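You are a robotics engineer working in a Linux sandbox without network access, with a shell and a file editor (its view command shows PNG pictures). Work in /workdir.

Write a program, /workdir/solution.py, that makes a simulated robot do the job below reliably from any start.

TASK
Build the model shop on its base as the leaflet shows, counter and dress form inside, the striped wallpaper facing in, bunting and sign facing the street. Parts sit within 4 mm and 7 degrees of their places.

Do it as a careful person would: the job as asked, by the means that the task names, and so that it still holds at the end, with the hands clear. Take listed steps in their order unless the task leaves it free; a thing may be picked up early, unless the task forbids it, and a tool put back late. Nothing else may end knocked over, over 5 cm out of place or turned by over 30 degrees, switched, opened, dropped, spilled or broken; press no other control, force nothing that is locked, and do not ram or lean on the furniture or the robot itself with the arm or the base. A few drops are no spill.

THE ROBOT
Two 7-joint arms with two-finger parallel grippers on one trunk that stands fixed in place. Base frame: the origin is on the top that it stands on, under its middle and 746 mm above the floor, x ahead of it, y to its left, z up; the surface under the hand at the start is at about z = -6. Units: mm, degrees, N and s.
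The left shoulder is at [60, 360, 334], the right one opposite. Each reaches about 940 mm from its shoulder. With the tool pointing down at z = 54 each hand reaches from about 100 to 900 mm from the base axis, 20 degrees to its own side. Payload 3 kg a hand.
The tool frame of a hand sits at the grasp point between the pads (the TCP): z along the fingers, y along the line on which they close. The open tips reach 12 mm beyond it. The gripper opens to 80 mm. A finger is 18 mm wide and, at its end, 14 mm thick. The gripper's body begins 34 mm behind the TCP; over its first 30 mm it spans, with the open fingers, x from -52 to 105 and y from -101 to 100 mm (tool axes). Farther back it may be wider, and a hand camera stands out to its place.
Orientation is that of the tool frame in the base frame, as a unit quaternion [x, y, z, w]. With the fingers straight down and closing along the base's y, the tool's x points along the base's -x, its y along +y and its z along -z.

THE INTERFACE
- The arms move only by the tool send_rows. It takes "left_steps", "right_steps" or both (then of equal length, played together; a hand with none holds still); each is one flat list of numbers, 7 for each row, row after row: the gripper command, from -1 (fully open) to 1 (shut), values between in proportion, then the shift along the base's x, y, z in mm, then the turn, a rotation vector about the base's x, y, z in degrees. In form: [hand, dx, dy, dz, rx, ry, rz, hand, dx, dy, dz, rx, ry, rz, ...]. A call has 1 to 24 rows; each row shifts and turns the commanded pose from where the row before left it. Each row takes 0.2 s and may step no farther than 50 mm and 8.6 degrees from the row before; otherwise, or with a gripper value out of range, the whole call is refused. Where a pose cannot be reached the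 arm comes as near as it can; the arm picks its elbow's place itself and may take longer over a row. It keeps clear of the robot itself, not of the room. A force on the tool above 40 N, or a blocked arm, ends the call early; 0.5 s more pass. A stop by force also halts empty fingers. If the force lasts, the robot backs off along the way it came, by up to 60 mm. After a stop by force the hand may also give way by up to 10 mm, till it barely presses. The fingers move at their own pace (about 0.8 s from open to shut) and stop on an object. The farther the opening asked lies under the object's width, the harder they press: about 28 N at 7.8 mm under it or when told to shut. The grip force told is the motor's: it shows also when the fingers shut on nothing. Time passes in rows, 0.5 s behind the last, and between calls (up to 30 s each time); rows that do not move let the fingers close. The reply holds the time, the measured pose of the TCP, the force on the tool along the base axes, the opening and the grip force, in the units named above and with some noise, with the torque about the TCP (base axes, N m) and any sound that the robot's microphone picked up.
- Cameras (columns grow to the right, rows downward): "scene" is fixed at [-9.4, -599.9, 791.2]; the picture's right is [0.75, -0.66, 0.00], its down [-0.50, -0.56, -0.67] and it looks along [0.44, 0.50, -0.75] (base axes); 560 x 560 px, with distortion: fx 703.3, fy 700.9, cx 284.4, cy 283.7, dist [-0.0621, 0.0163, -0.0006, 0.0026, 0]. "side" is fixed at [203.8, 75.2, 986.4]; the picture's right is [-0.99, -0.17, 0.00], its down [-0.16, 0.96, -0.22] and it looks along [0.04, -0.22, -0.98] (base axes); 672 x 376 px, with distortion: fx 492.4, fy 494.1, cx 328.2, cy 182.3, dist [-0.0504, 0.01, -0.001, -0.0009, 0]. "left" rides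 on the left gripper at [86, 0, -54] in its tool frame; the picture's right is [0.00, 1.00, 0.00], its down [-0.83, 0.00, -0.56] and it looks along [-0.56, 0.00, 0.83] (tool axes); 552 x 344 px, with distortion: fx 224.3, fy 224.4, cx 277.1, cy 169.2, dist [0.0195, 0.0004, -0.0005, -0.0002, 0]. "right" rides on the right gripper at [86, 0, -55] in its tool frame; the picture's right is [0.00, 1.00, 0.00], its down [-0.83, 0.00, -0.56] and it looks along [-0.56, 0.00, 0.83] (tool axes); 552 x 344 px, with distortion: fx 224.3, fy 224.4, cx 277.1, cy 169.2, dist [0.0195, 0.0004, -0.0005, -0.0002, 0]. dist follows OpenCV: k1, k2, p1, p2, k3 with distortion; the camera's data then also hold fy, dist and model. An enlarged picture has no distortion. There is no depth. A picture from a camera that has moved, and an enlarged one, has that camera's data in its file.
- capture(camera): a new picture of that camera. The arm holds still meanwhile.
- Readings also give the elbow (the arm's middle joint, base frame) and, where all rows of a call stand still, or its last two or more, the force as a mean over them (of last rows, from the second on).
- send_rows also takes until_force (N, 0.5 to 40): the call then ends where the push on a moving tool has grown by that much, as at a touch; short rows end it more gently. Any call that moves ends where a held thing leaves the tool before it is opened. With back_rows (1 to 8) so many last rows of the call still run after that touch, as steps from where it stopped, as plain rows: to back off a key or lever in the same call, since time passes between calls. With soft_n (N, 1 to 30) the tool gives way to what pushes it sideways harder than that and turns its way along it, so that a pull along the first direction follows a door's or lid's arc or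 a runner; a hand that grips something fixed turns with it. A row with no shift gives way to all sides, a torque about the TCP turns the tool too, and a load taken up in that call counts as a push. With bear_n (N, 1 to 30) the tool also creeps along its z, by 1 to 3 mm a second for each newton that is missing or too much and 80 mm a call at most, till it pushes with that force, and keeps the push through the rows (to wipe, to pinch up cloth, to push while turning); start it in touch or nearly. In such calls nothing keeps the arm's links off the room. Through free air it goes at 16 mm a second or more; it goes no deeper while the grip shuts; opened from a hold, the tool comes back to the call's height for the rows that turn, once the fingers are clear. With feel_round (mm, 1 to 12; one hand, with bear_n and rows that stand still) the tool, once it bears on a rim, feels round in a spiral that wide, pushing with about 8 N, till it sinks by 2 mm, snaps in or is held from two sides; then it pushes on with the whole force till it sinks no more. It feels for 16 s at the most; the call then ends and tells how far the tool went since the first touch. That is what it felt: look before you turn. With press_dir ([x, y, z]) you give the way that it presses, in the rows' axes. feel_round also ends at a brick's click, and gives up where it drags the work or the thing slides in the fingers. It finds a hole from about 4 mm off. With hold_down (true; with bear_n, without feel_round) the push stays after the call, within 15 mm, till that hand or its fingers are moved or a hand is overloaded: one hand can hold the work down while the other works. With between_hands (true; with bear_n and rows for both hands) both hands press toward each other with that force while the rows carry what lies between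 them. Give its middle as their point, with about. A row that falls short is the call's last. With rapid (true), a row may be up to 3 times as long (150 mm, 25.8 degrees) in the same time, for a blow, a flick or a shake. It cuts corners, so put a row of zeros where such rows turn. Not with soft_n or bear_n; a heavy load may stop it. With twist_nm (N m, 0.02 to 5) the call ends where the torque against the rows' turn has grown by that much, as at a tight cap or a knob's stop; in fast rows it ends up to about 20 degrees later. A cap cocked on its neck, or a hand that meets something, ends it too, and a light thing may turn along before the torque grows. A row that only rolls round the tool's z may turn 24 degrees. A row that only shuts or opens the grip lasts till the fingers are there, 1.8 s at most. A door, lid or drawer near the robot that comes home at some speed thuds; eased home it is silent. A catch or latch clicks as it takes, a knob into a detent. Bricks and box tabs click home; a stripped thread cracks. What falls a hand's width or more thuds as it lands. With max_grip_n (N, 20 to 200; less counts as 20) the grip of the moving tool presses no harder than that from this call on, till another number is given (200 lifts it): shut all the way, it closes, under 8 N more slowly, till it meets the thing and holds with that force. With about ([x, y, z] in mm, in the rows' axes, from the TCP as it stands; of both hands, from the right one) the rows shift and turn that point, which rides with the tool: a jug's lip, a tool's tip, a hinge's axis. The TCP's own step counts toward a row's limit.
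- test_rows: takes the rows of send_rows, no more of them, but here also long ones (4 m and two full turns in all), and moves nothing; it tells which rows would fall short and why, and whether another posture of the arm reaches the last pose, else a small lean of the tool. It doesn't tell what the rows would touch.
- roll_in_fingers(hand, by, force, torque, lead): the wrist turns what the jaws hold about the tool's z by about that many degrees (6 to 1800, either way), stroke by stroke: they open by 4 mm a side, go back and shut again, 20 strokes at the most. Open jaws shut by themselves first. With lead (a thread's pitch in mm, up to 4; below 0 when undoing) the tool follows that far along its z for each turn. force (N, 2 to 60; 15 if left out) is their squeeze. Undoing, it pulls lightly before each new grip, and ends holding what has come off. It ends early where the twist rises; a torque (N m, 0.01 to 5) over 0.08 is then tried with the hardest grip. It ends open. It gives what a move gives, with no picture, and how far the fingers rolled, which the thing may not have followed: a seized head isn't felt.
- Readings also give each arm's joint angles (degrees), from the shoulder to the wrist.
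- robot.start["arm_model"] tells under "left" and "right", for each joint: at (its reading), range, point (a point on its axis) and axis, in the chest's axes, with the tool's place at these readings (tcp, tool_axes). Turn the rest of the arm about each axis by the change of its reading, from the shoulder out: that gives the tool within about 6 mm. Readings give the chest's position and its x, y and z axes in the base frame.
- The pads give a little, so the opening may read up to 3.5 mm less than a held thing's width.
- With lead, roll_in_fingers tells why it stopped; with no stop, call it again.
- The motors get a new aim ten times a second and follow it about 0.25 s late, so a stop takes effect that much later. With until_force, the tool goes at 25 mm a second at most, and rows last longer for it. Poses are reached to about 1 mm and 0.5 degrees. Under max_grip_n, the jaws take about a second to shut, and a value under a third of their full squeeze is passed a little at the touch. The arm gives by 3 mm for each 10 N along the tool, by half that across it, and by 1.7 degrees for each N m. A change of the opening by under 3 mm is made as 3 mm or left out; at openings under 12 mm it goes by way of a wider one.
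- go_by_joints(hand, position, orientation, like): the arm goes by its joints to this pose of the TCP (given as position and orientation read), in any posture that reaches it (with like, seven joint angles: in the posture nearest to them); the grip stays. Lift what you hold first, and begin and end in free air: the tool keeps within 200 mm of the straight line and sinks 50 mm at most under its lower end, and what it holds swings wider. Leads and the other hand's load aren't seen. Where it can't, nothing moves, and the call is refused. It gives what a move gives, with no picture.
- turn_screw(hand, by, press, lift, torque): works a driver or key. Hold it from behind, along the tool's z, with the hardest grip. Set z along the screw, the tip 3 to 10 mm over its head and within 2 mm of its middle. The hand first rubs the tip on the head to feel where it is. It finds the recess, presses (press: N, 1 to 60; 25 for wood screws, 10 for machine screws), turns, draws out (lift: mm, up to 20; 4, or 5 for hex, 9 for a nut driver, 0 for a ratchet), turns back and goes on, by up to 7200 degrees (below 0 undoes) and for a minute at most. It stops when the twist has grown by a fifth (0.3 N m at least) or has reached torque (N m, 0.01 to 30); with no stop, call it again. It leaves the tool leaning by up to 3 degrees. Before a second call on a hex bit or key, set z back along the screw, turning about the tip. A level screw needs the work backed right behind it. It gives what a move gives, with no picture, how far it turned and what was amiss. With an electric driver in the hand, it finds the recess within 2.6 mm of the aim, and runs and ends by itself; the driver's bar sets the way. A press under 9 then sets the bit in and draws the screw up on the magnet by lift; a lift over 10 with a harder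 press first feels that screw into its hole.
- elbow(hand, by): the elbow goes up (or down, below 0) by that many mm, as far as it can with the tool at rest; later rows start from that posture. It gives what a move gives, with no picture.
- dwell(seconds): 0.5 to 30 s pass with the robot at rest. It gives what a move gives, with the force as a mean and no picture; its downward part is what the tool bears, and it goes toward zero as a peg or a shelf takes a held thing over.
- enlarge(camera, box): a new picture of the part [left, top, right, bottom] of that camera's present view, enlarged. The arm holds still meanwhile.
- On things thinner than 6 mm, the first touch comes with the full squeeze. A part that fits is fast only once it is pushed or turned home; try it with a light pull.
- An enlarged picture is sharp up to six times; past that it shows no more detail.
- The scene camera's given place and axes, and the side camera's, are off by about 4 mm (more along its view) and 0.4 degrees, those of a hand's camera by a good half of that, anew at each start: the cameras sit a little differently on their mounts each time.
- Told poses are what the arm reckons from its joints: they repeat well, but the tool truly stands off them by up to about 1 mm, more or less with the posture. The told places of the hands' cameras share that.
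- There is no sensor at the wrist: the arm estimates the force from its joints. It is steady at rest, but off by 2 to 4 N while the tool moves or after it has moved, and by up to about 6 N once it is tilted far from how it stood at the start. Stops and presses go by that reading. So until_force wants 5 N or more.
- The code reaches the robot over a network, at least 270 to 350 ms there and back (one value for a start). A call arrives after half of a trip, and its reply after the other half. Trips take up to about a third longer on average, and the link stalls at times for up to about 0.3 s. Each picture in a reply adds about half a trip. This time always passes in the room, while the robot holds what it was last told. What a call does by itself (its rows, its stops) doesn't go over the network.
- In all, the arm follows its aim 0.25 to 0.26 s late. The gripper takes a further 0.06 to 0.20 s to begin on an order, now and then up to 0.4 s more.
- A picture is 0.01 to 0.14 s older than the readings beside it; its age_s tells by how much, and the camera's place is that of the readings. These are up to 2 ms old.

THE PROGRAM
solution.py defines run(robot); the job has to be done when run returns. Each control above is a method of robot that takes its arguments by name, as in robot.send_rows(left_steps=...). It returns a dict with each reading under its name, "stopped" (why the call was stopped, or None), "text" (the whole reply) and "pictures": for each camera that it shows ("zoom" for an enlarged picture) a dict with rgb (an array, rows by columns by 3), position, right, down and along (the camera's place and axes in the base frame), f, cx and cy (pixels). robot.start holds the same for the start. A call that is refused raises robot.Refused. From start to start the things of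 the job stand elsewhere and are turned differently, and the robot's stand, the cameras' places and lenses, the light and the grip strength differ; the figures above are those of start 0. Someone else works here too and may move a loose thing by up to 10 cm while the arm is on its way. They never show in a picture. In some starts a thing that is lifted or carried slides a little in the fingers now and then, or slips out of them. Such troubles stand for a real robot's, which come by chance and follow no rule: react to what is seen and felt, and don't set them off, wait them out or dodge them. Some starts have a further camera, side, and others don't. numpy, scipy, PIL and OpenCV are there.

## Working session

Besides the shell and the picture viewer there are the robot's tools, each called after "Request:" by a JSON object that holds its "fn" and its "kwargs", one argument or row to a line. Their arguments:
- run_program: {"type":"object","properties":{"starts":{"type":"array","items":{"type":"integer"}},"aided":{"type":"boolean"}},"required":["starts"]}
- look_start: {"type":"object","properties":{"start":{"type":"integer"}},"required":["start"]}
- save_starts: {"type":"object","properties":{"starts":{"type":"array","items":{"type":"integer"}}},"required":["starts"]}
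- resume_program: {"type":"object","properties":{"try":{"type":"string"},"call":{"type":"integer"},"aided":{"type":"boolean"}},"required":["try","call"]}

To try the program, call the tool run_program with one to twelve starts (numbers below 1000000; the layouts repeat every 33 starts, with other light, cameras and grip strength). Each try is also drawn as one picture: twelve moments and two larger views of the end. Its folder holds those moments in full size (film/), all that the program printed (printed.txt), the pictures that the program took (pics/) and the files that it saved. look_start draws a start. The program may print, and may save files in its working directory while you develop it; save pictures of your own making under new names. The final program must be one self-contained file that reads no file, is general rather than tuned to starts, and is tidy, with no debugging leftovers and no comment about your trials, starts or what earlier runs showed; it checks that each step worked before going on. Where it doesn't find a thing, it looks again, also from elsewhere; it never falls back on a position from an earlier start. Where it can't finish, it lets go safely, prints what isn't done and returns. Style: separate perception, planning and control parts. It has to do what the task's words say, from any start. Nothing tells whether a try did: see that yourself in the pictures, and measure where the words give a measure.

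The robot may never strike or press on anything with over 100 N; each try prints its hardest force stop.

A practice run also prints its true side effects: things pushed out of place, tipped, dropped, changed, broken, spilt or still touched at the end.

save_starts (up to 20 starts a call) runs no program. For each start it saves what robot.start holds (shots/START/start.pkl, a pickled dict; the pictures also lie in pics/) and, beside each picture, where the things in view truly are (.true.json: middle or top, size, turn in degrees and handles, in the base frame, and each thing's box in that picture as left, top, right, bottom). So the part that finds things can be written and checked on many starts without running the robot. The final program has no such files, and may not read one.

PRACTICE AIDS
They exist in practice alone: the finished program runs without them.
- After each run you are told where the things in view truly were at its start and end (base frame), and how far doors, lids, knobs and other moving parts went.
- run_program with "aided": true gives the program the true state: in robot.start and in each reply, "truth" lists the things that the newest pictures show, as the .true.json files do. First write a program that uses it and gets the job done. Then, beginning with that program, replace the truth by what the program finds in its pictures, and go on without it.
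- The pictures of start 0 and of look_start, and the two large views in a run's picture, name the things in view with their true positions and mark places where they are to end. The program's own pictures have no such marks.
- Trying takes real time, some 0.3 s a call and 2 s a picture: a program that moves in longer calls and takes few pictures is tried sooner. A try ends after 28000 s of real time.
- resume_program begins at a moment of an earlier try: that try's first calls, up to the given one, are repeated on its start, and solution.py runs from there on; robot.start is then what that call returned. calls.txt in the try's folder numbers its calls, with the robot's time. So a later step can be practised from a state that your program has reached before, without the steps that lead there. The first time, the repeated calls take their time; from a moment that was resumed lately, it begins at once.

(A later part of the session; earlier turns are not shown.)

```bash
cd /workdir && ls dev dev/src tmp | head -120 && wc -l dev/src/* && cat dev/src/00_head.py dev/src/10_kit.py
```

```text
dev:
ba2.py
ba_base.py
base.py
e_build.py
e_fine.py
e_probe.py
e_probe2.py
e_probe3.py
e_profile.py
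e_survey.py
ed.py
env.py
feas.py
feas.sh
geo.py
kin0.py
lg.sh
lib.py
mk.py
mont.py
plot.py
plotlay.py
show.py
src
truths.py
tw.py

dev/src:
00_head.py
10_kit.py
20_world.py
30_picture.py
32_edges.py
40_kin.py
45_space.py
50_plan.py
60_rig.py
65_motion.py
70_eyes.py
75_hands.py

tmp:
a.png
f0.txt
f1.txt
hook.py
m1.png
p.py
t1.py
t2.py
t3.py
t4.py
t5.py
t6.py
  131 dev/src/00_head.py
  125 dev/src/10_kit.py
   71 dev/src/20_world.py
   48 dev/src/30_picture.py
  199 dev/src/32_edges.py
   92 dev/src/40_kin.py
  144 dev/src/45_space.py
  252 dev/src/50_plan.py
  100 dev/src/60_rig.py
   35 dev/src/65_motion.py
   57 dev/src/70_eyes.py
  104 dev/src/75_hands.py
 1358 total
"""Builds the model shop on its base, step by step as the leaflet shows.

Sections: geometry, the kit, perception, planning, control, the job.
Lengths are in mm, angles in degrees, poses are 4 x 4 matrices.
"""
import copy
import itertools
from dataclasses import dataclass
from functools import cache, cached_property

import cv2
import numpy as np
from scipy import ndimage
from scipy.spatial.transform import Rotation

# =============================================================================
# Geometry
# =============================================================================

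UP = np.array([0.0, 0.0, 1.0])


def pose(x=0.0, y=0.0, z=0.0, rx=0.0, ry=0.0, rz=0.0):
    """Pose from a shift and a rotation vector."""
    T = np.eye(4)
    T[:3, :3] = cv2.Rodrigues(np.radians([rx, ry, rz]))[0]
    T[:3, 3] = x, y, z
    return T


def inverse(T):
    out = np.eye(4)
    out[:3, :3] = T[:3, :3].T
    out[:3, 3] = -T[:3, :3].T @ T[:3, 3]
    return out


def apply(T, points):
    return np.asarray(points, float) @ T[:3, :3].T + T[:3, 3]


def shifted(T, by):
    out = T.copy()
    out[:3, 3] += by
    return out


def turn_between(A, B):
    """Rotation vector, in the outer frame, that turns pose A into pose B."""
    return Rotation.from_matrix(B[:3, :3] @ A[:3, :3].T).as_rotvec(degrees=True)


def yaw_of(T):
    return np.degrees(np.arctan2(T[1, 0], T[0, 0]))


def angle_between(a, b):
    return np.degrees(np.arccos(np.clip(unit(a) @ unit(b), -1, 1)))


def norm(v):
    return np.linalg.norm(v, axis=-1)


def unit(v):
    v = np.asarray(v, float)
    return v / np.maximum(norm(v), 1e-9)[..., None]


def dot(a, b):
    return np.einsum("...i,...i->...", a, b)


def wrap(angle, period=360.0):
    return (angle + period / 2) % period - period / 2

@dataclass
class Boxes:
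    """Blocks, given by the poses of their middles and their half sizes."""
    poses: np.ndarray
    halves: np.ndarray

    @staticmethod
    def spanning(*spans):
        """Blocks from (x0, x1, y0, y1, z0, z1)."""
        ends = np.reshape(spans, (-1, 3, 2)).astype(float)
        poses = np.tile(np.eye(4), (len(ends), 1, 1))
        poses[:, :3, 3] = ends.mean(2)
        return Boxes(poses, np.ptp(ends, axis=2) / 2)

    def __add__(self, other):
        return Boxes(np.concatenate([self.poses, other.poses]), np.concatenate([self.halves, other.halves]))

    def __getitem__(self, chosen):
        return Boxes(self.poses[chosen], self.halves[chosen])

    def moved(self, T):
        return Boxes(T @ self.poses, self.halves)

    def local(self, points):
        """Points in the frame of each block: (..., block, 3)."""
        turns, middles = self.poses[:, :3, :3], self.poses[:, :3, 3]
        return np.tensordot(points, turns, (-1, 1)) - np.einsum("bi,bij->bj", middles, turns)

    def distances(self, points):
        return norm(np.maximum(np.abs(self.local(points)) - self.halves, 0))

    def gaps(self, poses, halves):
        """Least distance from these blocks to each of the given ones; below 0 where they overlap."""
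        bound = self.distances(poses[:, :3, 3]) - norm(halves)[:, None]
        theirs, mine = np.nonzero(bound < 40)
        back = self.poses[mine, :3, :3].transpose(0, 2, 1)
        turn = back @ poses[theirs, :3, :3]
        offset = dot(back, (poses[theirs, :3, 3] - self.poses[mine, :3, 3])[:, None])
        own, other = np.broadcast_to(np.eye(3), turn.shape), turn.transpose(0, 2, 1)
        crossed = np.cross(own[:, :, None], other[:, None] + 1e-6).reshape(-1, 9, 3)
        axes = unit(np.concatenate([own, other, crossed], 1))
        apart = (np.abs(dot(axes, offset[:, None])) - dot(np.abs(axes), self.halves[mine, None])
                 - dot(np.abs(axes @ turn), halves[theirs, None]))
        bound[theirs, mine] = np.maximum(bound[theirs, mine], apart.max(1))
        return bound.min(1, initial=1e3)

    def hide(self, eye, points, pad=0.0):
        """Which of the points these blocks, grown by pad, hide from the eye."""
        start, ends, halves = self.local(eye), self.local(points), self.halves + pad
        with np.errstate(divide="ignore", invalid="ignore"):
            a, b = (-halves - start) / (ends - start), (halves - start) / (ends - start)
        enter, leave = np.minimum(a, b).max(-1), np.maximum(a, b).min(-1)
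        return ((enter < leave) & (enter < 1) & (enter > 0)).any(-1)


# =============================================================================
# The kit, at its nominal size
# =============================================================================

TAB = 8.5
HOLE_DEPTH = 9.0
WALL_HEIGHT = 70.0
BASE_HEIGHT = 14.0
RACK_HEIGHT = 14.0


class Shape:
    """A solid of stacked rings: circles (radius, z) or rectangles (half length, half width, z).

    holes are the dark rectangles (x, y, length, width) in its top.
    """

    def __init__(self, profile, holes=()):
        self.round = len(profile[0]) == 2
        if self.round:
            angles = np.radians(np.arange(0, 360, 15))
            ring = np.c_[np.cos(angles), np.sin(angles)]
            profile = [(r, r, z) for r, z in profile]
        else:
            ring = np.array([(1, 1), (-1, 1), (-1, -1), (1, -1)])
        self.profile, self.holes = np.array(profile, float), holes
        self.rings = np.array([np.c_[ring * (hx, hy), np.full(len(ring), z)] for hx, hy, z in profile])
        self.bottom, self.top = self.profile[[0, -1], 2]
        self.half = self.profile[:, :2].max(0)


def panel(length, tab_length, height=WALL_HEIGHT):
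    tab, half = tab_length / 2, length / 2
    return Shape([(tab, 1.8, 0), (tab, 1.8, TAB), (half, 2, TAB), (half, 2, TAB + height)])


BASE = Shape([(95, 58, -BASE_HEIGHT), (95, 58, 0)], holes=[
    (0, 47, 136, 4), (-73, 22, 4, 30), (73, 22, 4, 30), (-48, -3, 40, 4), (28, -3, 80, 4),
    (-30, 26, 30, 16), (28, 20, 14, 14), (-78, -36, 14, 14), (-18, -36, 14, 14), (78, -38, 14, 14)])
RACK = Shape([(82.5, 105, -RACK_HEIGHT), (82.5, 105, 0)])
ROOF = Shape([(68, 21, 0), (71, 23, 5), (79, 29, 5), (79, 29, 18)], holes=[(-12, -16, 50, 4), (54, 10, 13, 13)])
COUNTER = Shape([(14, 7, 0), (14.9, 7.9, 1), (14.9, 7.9, 27.5), (17, 9, 28.5), (17, 9, 31.5)])
CHIMNEY = Shape([(6, 6, 0), (6.9, 6.9, 1), (6.9, 6.9, 28.5), (8, 8, 29), (8, 8, 32.5)])
STAND = Shape([(5.9, 0), (6.9, 1), (6.9, 18), (2.2, 21), (2.2, 41.5), (1, 43.5)])
FORM = Shape([(10, 0), (10, 3), (6.5, 14), (9.5, 25), (3, 29), (3, 33)])
POT = Shape([(5.9, 0), (6.9, 1), (6.9, 10), (9.4, 24), (8, 24.5), (8, 28.5), (3, 31.5)])
LAMP = Shape([(5.9, 0), (6.9, 1), (6.9, 20.5), (2.6, 26.5), (2.6, 65), (4.9, 65), (7.1, 79), (8.3, 79), (0.6, 85.5)])


@dataclass(eq=False)
class Thing:
    """A thing on the table; its frame lies at its foot, that of a board in its top."""
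    name: str
    shape: Shape
    pose: np.ndarray = None
    scale: float = 1.0

    def at(self, x=0.0, y=0.0, z=0.0, yaw=0.0):
        """Pose of a place that is given in this thing's nominal measures."""
        return self.pose @ pose(*np.multiply((x, y, z), self.scale), rz=yaw)

    def box(self):
        (hx, hy), shape = self.shape.half, self.shape
        return Boxes.spanning(self.scale * np.array([-hx, hx, -hy, hy, shape.bottom, shape.top]))

    def corners(self, spare=0.0):
        box = self.box().moved(self.pose)
        return apply(box.poses[0], (box.halves + spare) * list(itertools.product((-1, 1), repeat=3)))


@dataclass(eq=False)
class Part(Thing):
    """A part of the shop.

    seat: x, y and z of its foot on the thing named in support.
    entry: how deep it goes into that thing, or over it.
    turns: the turns about its upright at which it is seated rightly.
    holds: (x, z, closing direction, width) of the places where the pads may take it.
    racked: x and y of its place in the rack.
    in_hand: its pose in the tool frame, while it is held.
    """
    support: str = "base"
    seat: tuple = ()
    entry: float = HOLE_DEPTH
    turns: tuple = (0,)
    holds: tuple = ()
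    racked: tuple = None
    in_hand: np.ndarray = None
    placed: bool = False

    @property
    def loose(self):
        return self.pose is not None and self.in_hand is None and not self.placed


def kit_parts():
    """The parts in the order of the leaflet's steps."""
    def wall(name, shape, x, y, turn, racked, support="base", z=0.0, offsets=(0,)):
        holds = [(offset, shape.top - 14, 90, 4) for offset in offsets]
        return Part(name, shape, support=support, seat=(x, y, z - TAB), entry=TAB, turns=(turn,), holds=holds,
                    racked=racked)

    def turned(name, shape, seat, height, width, **more):
        return Part(name, shape, seat=seat, turns=tuple(range(0, 360, 15)),
                    holds=[(0, height, direction, width) for direction in range(0, 180, 15)], **more)

    return [
        Part("counter", COUNTER, seat=(-30, 26, -HOLE_DEPTH), turns=(0, 180), holds=[(0, 26, 90, 18), (0, 26, 0, 34), (10, 26, 90, 18), (-10, 26, 90, 18)]),
        turned("stand", STAND, (28, 20, -HOLE_DEPTH), 18, 14),
        turned("dress form", FORM, (0, 0, 30), 25, 18, support="stand", entry=13.5),
        wall("long wall", panel(150, 136), 0, 47, 0, (0, 90), offsets=(0, -25, 25)),
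        wall("left wall", panel(44, 30), -73, 22, -90, (-45, -45)),
        wall("right wall", panel(44, 30), 73, 22, 90, (45, 0)),
        wall("window", panel(94, 80), 28, -3, 0, (0, 45), offsets=(0, -20, 20)),
        wall("gate", panel(54, 40), -48, -3, 0, (-40, 0)),
        Part("roof", ROOF, seat=(0, 22, WALL_HEIGHT - 5), entry=5, holds=[(x, 14, 90, 58) for x in (0, -20, 20)]),
        Part("chimney", CHIMNEY, support="roof", seat=(54, 10, ROOF.top - HOLE_DEPTH), turns=(0, 90, 180, 270),
             holds=[(0, 27, 0, 16), (0, 27, 90, 16)]),
        wall("sign", panel(64, 50, 24), -12, -16, 0, (-35, -90), support="roof", z=ROOF.top),
        turned("lamp", LAMP, (78, -38, -HOLE_DEPTH), 78, 16, racked=(45, -90)),
        turned("left pot", POT, (-78, -36, -HOLE_DEPTH), 23.5, 18),
        turned("middle pot", POT, (-18, -36, -HOLE_DEPTH), 23.5, 18),
    ]
```

```bash
cd /workdir && cat dev/src/20_world.py dev/src/30_picture.py dev/src/32_edges.py
```

```text
CARD_LEAN = 31.0
ROBOT_FEET = Boxes.spanning((-100, 160, -460, -260, -20, 0), (-100, 160, 260, 460, -20, 0), (-55, 55, -55, 55, -20, 0))
COLUMNS = Boxes.spanning((-100, 115, -415, -305, 0, 400), (-100, 115, 305, 415, 0, 400), (-60, 20, -30, 30, 0, 400))
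WORK_MIDDLE = np.array([350.0, -150.0])


def backdrop(bands):
    """The leaflets, which lean back from their feet at (x, from y, to y), and the walls beyond."""
    boxes = Boxes.spanning((800, 900, -1500, 1500, -50, 1500), (150, 900, 500, 900, -50, 1500))
    for x, low, high in bands:
        boxes += Boxes.spanning((0, 200, low, high, -50, 315)).moved(pose(x, ry=CARD_LEAN))
    return boxes


class World:
    """What is known of the table and of the things on it."""

    def __init__(self):
        self.table = 0.0
        self.backdrop = backdrop([(470, -1500, 1500)])
        self.base, self.rack = Thing("base", BASE), Thing("rack", RACK)
        self.parts = kit_parts()
        self.things = {thing.name: thing for thing in [self.base, self.rack, *self.parts]}

    def set_scale(self, scale):
        for thing in self.things.values():
            thing.scale = scale

    def seat(self, part):
        """Where the part belongs, before its turn."""
        return self.things[part.support].at(*part.seat)

    def riders(self, thing):
        """The parts that stand in or on this thing."""
        if thing is self.rack:
            return [part for part in self.parts if part.racked]
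        near = [part for part in self.parts if part.placed and part.support == thing.name]
        return near + [rider for part in near for rider in self.riders(part)]

    def follow(self, thing, before):
        """Take the riders along with a thing that was believed to be at the pose before."""
        for part in self.riders(thing):
            part.pose = thing.pose @ inverse(before) @ part.pose

    def imagined(self):
        """A copy in which things may be moved about."""
        return copy.deepcopy(self, {id(thing.shape): thing.shape for thing in self.things.values()})

    def boards(self, without=None):
        boxes = Boxes.spanning()
        for board in (self.base, self.rack):
            if board.pose is not None and board is not without:
                boxes += board.box().moved(board.pose)
        return boxes

    def blockers(self, thing):
        """What may hide this thing."""
        return self.clutter([thing]) + self.boards(thing).moved(pose(z=-0.5))

    def floor(self):
        """What the finger tips may come close to."""
        return Boxes.spanning((-1000, 1000, -1500, 1500, self.table - 100, self.table)) + ROBOT_FEET + self.boards()

    def clutter(self, without=()):
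        boxes = self.backdrop
        for part in self.parts:
            if part.pose is not None and part not in without:
                boxes += part.box().moved(part.pose)
        return boxes


# =============================================================================
# Perception: pictures
# =============================================================================

class Picture:
    """A picture of a hand's camera. mount is the camera's error on the hand, which calibration fills in."""

    def __init__(self, data, hand, opening, mount):
        self.hand, self.opening, self.mount, self.tool = hand, opening, mount, None
        self.rgb = np.asarray(data["rgb"], np.uint8)
        self.focal, self.centre = data["f"], np.array([data["cx"], data["cy"]])
        self.size = np.array(self.rgb.shape[1::-1])
        self.told = np.eye(4)
        self.told[:3, :3] = Rotation.from_matrix(np.c_[data["right"], data["down"], data["along"]]).as_matrix()
        self.told[:3, 3] = data["position"]

    @property
    def camera(self):
        return self.told @ pose(*self.mount)

    @cached_property
    def light(self):
        """Linear in the light that fell, so that blurred edges lie where they should."""
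        return (self.rgb.astype(np.float32) / 255) ** 2.2

    def pixels(self, seen):
        """Pixels of points that are given in the camera's frame."""
        return self.centre + self.focal * seen[..., :2] / np.maximum(seen[..., 2:], 1.0)

    def project(self, points):
        return self.pixels(apply(inverse(self.camera), points))

    def inside(self, pixels, border=0.0):
        return ((pixels > border) & (pixels < self.size - 1 - border)).all(-1)

    def on_level(self, pixels, z):
        """Where the rays through these pixels meet the level z."""
        camera = self.camera
        flat = (np.asarray(pixels, float) - self.centre) / self.focal
        rays = np.concatenate([flat, np.ones_like(flat[..., :1])], -1) @ camera[:3, :3].T
        return camera[:3, 3] + rays * (z - camera[2, 3]) / np.minimum(rays[..., 2:], -1e-3)

    def sample(self, image, pixels):
        rows = pixels.reshape(-1, pixels.shape[-2], 2).astype(np.float32)
        values = cv2.remap(image, rows[..., 0], rows[..., 1], cv2.INTER_LINEAR, borderMode=cv2.BORDER_REPLICATE)
        return values.reshape(pixels.shape[:-1] + image.shape[2:])


# =============================================================================
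# Perception: fitting the kit's shapes to the edges in pictures
# =============================================================================

HOLE_PLAY = 0.2


@dataclass
class Edges:
    """Points on a shape's edges. faces are the two normals there; dark points into a hole."""
    points: np.ndarray
    along: np.ndarray
    faces: np.ndarray
    dark: np.ndarray

    def __getitem__(self, chosen):
        return Edges(self.points[chosen], self.along[chosen], self.faces[chosen], self.dark[chosen])

    def __len__(self):
        return len(self.points)


def side_faces(shape):
    low, high = shape.rings[:-1], shape.rings[1:]
    return unit(np.cross(np.roll(low, -1, 1) - low, high - low))


@cache
def edges_of(shape):
    rings, sides = shape.rings, side_faces(shape)
    cap = np.tile(UP, (1, rings.shape[1], 1))
    faces = np.concatenate([-cap, sides, cap])
    none = np.zeros(3)
    lines = [(*line, none) for group in ((rings, np.roll(rings, -1, 1), faces[:-1], faces[1:]),
                                         (rings[:-1], rings[1:], sides, np.roll(sides, 1, 1)))
             for line in zip(*(part.reshape(-1, 3) for part in group))]
    for x, y, length, width in shape.holes:
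        corners = (x, y, shape.top) + np.array([(1, 1, 0), (-1, 1, 0), (-1, -1, 0), (1, -1, 0)]) * (
            length / 2 + HOLE_PLAY, width / 2 + HOLE_PLAY, 0)
        lines += [(a, b, UP, UP, np.cross(UP, unit(b - a))) for a, b in zip(corners, np.roll(corners, -1, 0))]
    samples = []
    for a, b, first, second, dark in lines:
        length = norm(b - a)
        count = int(np.ceil(length / 2 if length < 4 else np.sqrt(length) * 1.5))
        samples += [(a + (b - a) * (k + 1) / (count + 1), unit(b - a), (first, second), dark) for k in range(count)]
    return Edges(*map(np.array, zip(*samples)))


def hides_itself(shape, eye, points):
    """Which points on the shape it hides from the eye, both in its own frame."""
    hidden = np.zeros(len(points), bool)
    starts = points + 0.4 * unit(eye - points)
    for low, high, sides in zip(shape.rings[:-1], shape.rings[1:], side_faces(shape)):
        if high[0, 2] > low[0, 2]:
            normals = np.vstack([sides, -UP, UP])
            outside = starts @ normals.T - np.r_[dot(sides, low), -low[0, 2], high[0, 2]] + 0.1
            closing = (starts - eye) @ normals.T
            with np.errstate(divide="ignore", invalid="ignore"):
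                crossing = outside / closing
            enter = np.where(closing > 0, crossing, 0).max(1)
            hidden |= np.maximum(enter, 0) < np.where(closing < 0, crossing, 1).min(1)
    return hidden


def visible_edges(thing, picture, blockers=None):
    """The outline, the creases and the holes of a thing that a picture shows."""
    edges, eye = edges_of(thing.shape), picture.camera[:3, 3]
    own_eye = apply(inverse(thing.pose), eye) / thing.scale
    facing = dot(edges.faces, unit(own_eye - edges.points)[:, None])
    sharp = (dot(edges.faces[:, 0], edges.faces[:, 1]) < 0.6) | edges.dark.any(1)
    edges = edges[(facing.max(1) > 0) & ((facing.min(1) <= 0) | sharp & (facing.min(1) > 0.1))]
    points = apply(thing.pose, edges.points * thing.scale)
    seen = picture.inside(picture.project(points), 4) & ((points - eye) @ picture.camera[:3, 2] > 20)
    seen[seen] = ~hides_itself(thing.shape, own_eye, edges.points[seen])
    seen[seen] = ~finger_outline(picture.opening).moved(picture.tool).hide(eye, points[seen])
    if blockers is not None:
        seen[seen] = ~blockers.hide(eye, points[seen], 0.8)
    return edges[seen]


def finger_outline(opening):
    """The fingers as they stand in their own camera's view."""
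    inner = opening / 2
    return Boxes.spanning(*[(-half, half, side * (inner + near), side * (inner + far), z0, z1) for side in (-1, 1)
                            for half, near, far, z0, z1 in ((10, 0.3, 15.5, -7.5, 13), (11.5, 8, 22, -19, -7),
                                                            (12, 13, 28, -40, -19))])


def normals_in_picture(thing, picture, edges):
    """Pixels of the edges, unit normals there (into the hole, at a hole's rim), and pixels for each mm."""
    def pixels(points):
        return picture.project(apply(thing.pose, points * thing.scale))

    at = pixels(edges.points)
    normals = unit(pixels(edges.points + edges.along) - at)[:, ::-1] * (1, -1)
    normals *= np.where(dot(pixels(edges.points + edges.dark) - at, normals) < 0, -1, 1)[:, None]
    depth = (apply(thing.pose, edges.points * thing.scale) - picture.camera[:3, 3]) @ picture.camera[:3, 2]
    return at, normals, picture.focal / depth


def edge_profiles(picture, pixels, normals, dark, reach):
    """Offsets across the edges, in pixels, and how strong an edge there is at each."""
    offsets = np.arange(-np.ceil(reach) - 2, np.ceil(reach) + 2.1, 0.5)
    lines = pixels[:, None] + offsets[:, None] * normals[:, None]
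    sideways = (normals[:, ::-1] * (1, -1))[:, None]
    light = np.mean([picture.sample(picture.light, lines + k * sideways) for k in (-3, -1.5, 0, 1.5, 3)], 0)
    slope = ndimage.gaussian_filter1d(light, 2.0, axis=1, order=1) / (light.mean(1, keepdims=True) + 0.02) * 5
    strength = np.where(dark[:, None], np.maximum(-slope.mean(-1), 0), norm(slope) / np.sqrt(3))
    return offsets, strength


def match_edges(thing, picture, edges, reach):
    """Look up to reach mm across each edge for it: pixels found, normals, weights, and pixels for each mm."""
    pixels, normals, density = normals_in_picture(thing, picture, edges)
    span = np.maximum(reach * density, 2.5)
    offsets, strength = edge_profiles(picture, pixels, normals, edges.dark.any(1), span.max())
    before, here, after = strength[:, :-2], strength[:, 1:-1], strength[:, 2:]
    away = offsets[1:-1] / span[:, None]
    merit = np.sqrt(here) * np.exp(-away ** 2) * ((here >= before) & (here > after) & (np.abs(away) <= 1))
    pick = np.arange(len(edges)), merit.argmax(1)
    before, here, after = before[pick], here[pick], after[pick]
    offset = offsets[1:-1][pick[1]] + 0.25 * (before - after) / np.minimum(before - 2 * here + after, -1e-6)
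    weights = np.clip((here - 0.04) / 0.16, 0, 1) * (merit[pick] > 0)
    return pixels + np.clip(offset, -span, span)[:, None] * normals, normals, weights, density


@dataclass
class Fit:
    values: np.ndarray
    share: float
    count: int
    doubt: np.ndarray


def fit_edges(views, place, sigmas, reaches=(2.0, 1.2, 0.7, 0.5)):
    """Find the values that lay things' edges on those of the pictures.

    views: (thing, picture, blockers); place(values) sets poses, scales or mounts; sigmas: how well the
    values, which begin at 0, are known before. share tells how much of the edges was met.
    """
    values, sigmas = np.zeros(len(sigmas)), np.asarray(sigmas, float)
    for reach in reaches:
        place(values)
        matches = []
        for thing, picture, blockers in views:
            edges = visible_edges(thing, picture, blockers)
            if len(edges):
                matches.append((thing, picture, edges.points, *match_edges(thing, picture, edges, reach)))
        if not matches:
            return Fit(values, 0.0, 0, sigmas)
        found = np.concatenate([match[5] for match in matches])
        noise = np.concatenate([np.hypot(0.12 * reach + 0.05, 0.4 / match[6]) for match in matches])

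        def misses(trial):
            place(trial)
            return np.concatenate([
                dot(picture.project(apply(thing.pose, points * thing.scale)) - pixels, normals) / density
                for thing, picture, points, pixels, normals, _, density in matches]) / noise

        miss = misses(values)
        slopes = np.array([misses(values + step) - miss for step in np.diag(sigmas) * 1e-3]).T * 1e3
        change = np.zeros(len(values))
        for _ in range(6):
            weighted = slopes.T * found / (1 + ((miss + slopes @ change) / 2) ** 2) ** 2 / 3
            information = weighted @ slopes + np.eye(len(values))
            change = -np.linalg.solve(information, weighted @ miss + values / sigmas)
        values = values + change * sigmas
    met = found * (np.abs(misses(values)) < 2.5)
    return Fit(values, met.mean(), len(met), np.sqrt(np.diag(np.linalg.inv(information))) * sigmas)


def fit_pose(thing, pictures, sigmas, blockers=None, frame=None, **options):
    """Refine a thing's pose. sigmas: x, y, z, rx, ry, rz in the frame (else its own), and perhaps its scale."""
    start, scale = thing.pose, thing.scale
    frame = start if frame is None else frame

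    def place(values):
        thing.pose = frame @ pose(*values[:6]) @ inverse(frame) @ start
        thing.scale = scale * (1 + values[6:].sum())

    return fit_edges([(thing, picture, blockers) for picture in pictures], place,
                     np.maximum(sigmas, 1e-4), **options)


def fit_mount(base, pictures, scale_doubt):
    """Find how a camera sits on its hand, and the base's pose and scale, from pictures all round the base."""
    start, scale, mount = base.pose, base.scale, pictures[0].mount
    told = [picture.told for picture in pictures]

    def place(values):
        base.pose, base.scale = start @ pose(*values[:6]), scale * (1 + values[6])
        mount[:] = values[7:13]
        for picture, T, error in zip(pictures, told, values[13:].reshape(-1, 6)):
            picture.told = T @ pose(*error)

    sigmas = [4, 4, 4, 0.1, 0.1, 2, scale_doubt] + [2] * 3 + [0.25] * 3 + ([0.3] * 3 + [0.06] * 3) * len(pictures)
    return fit_edges([(base, picture, None) for picture in pictures], place, sigmas, (7, 4, 2.5, 1.5, 0.8, 0.5))
```

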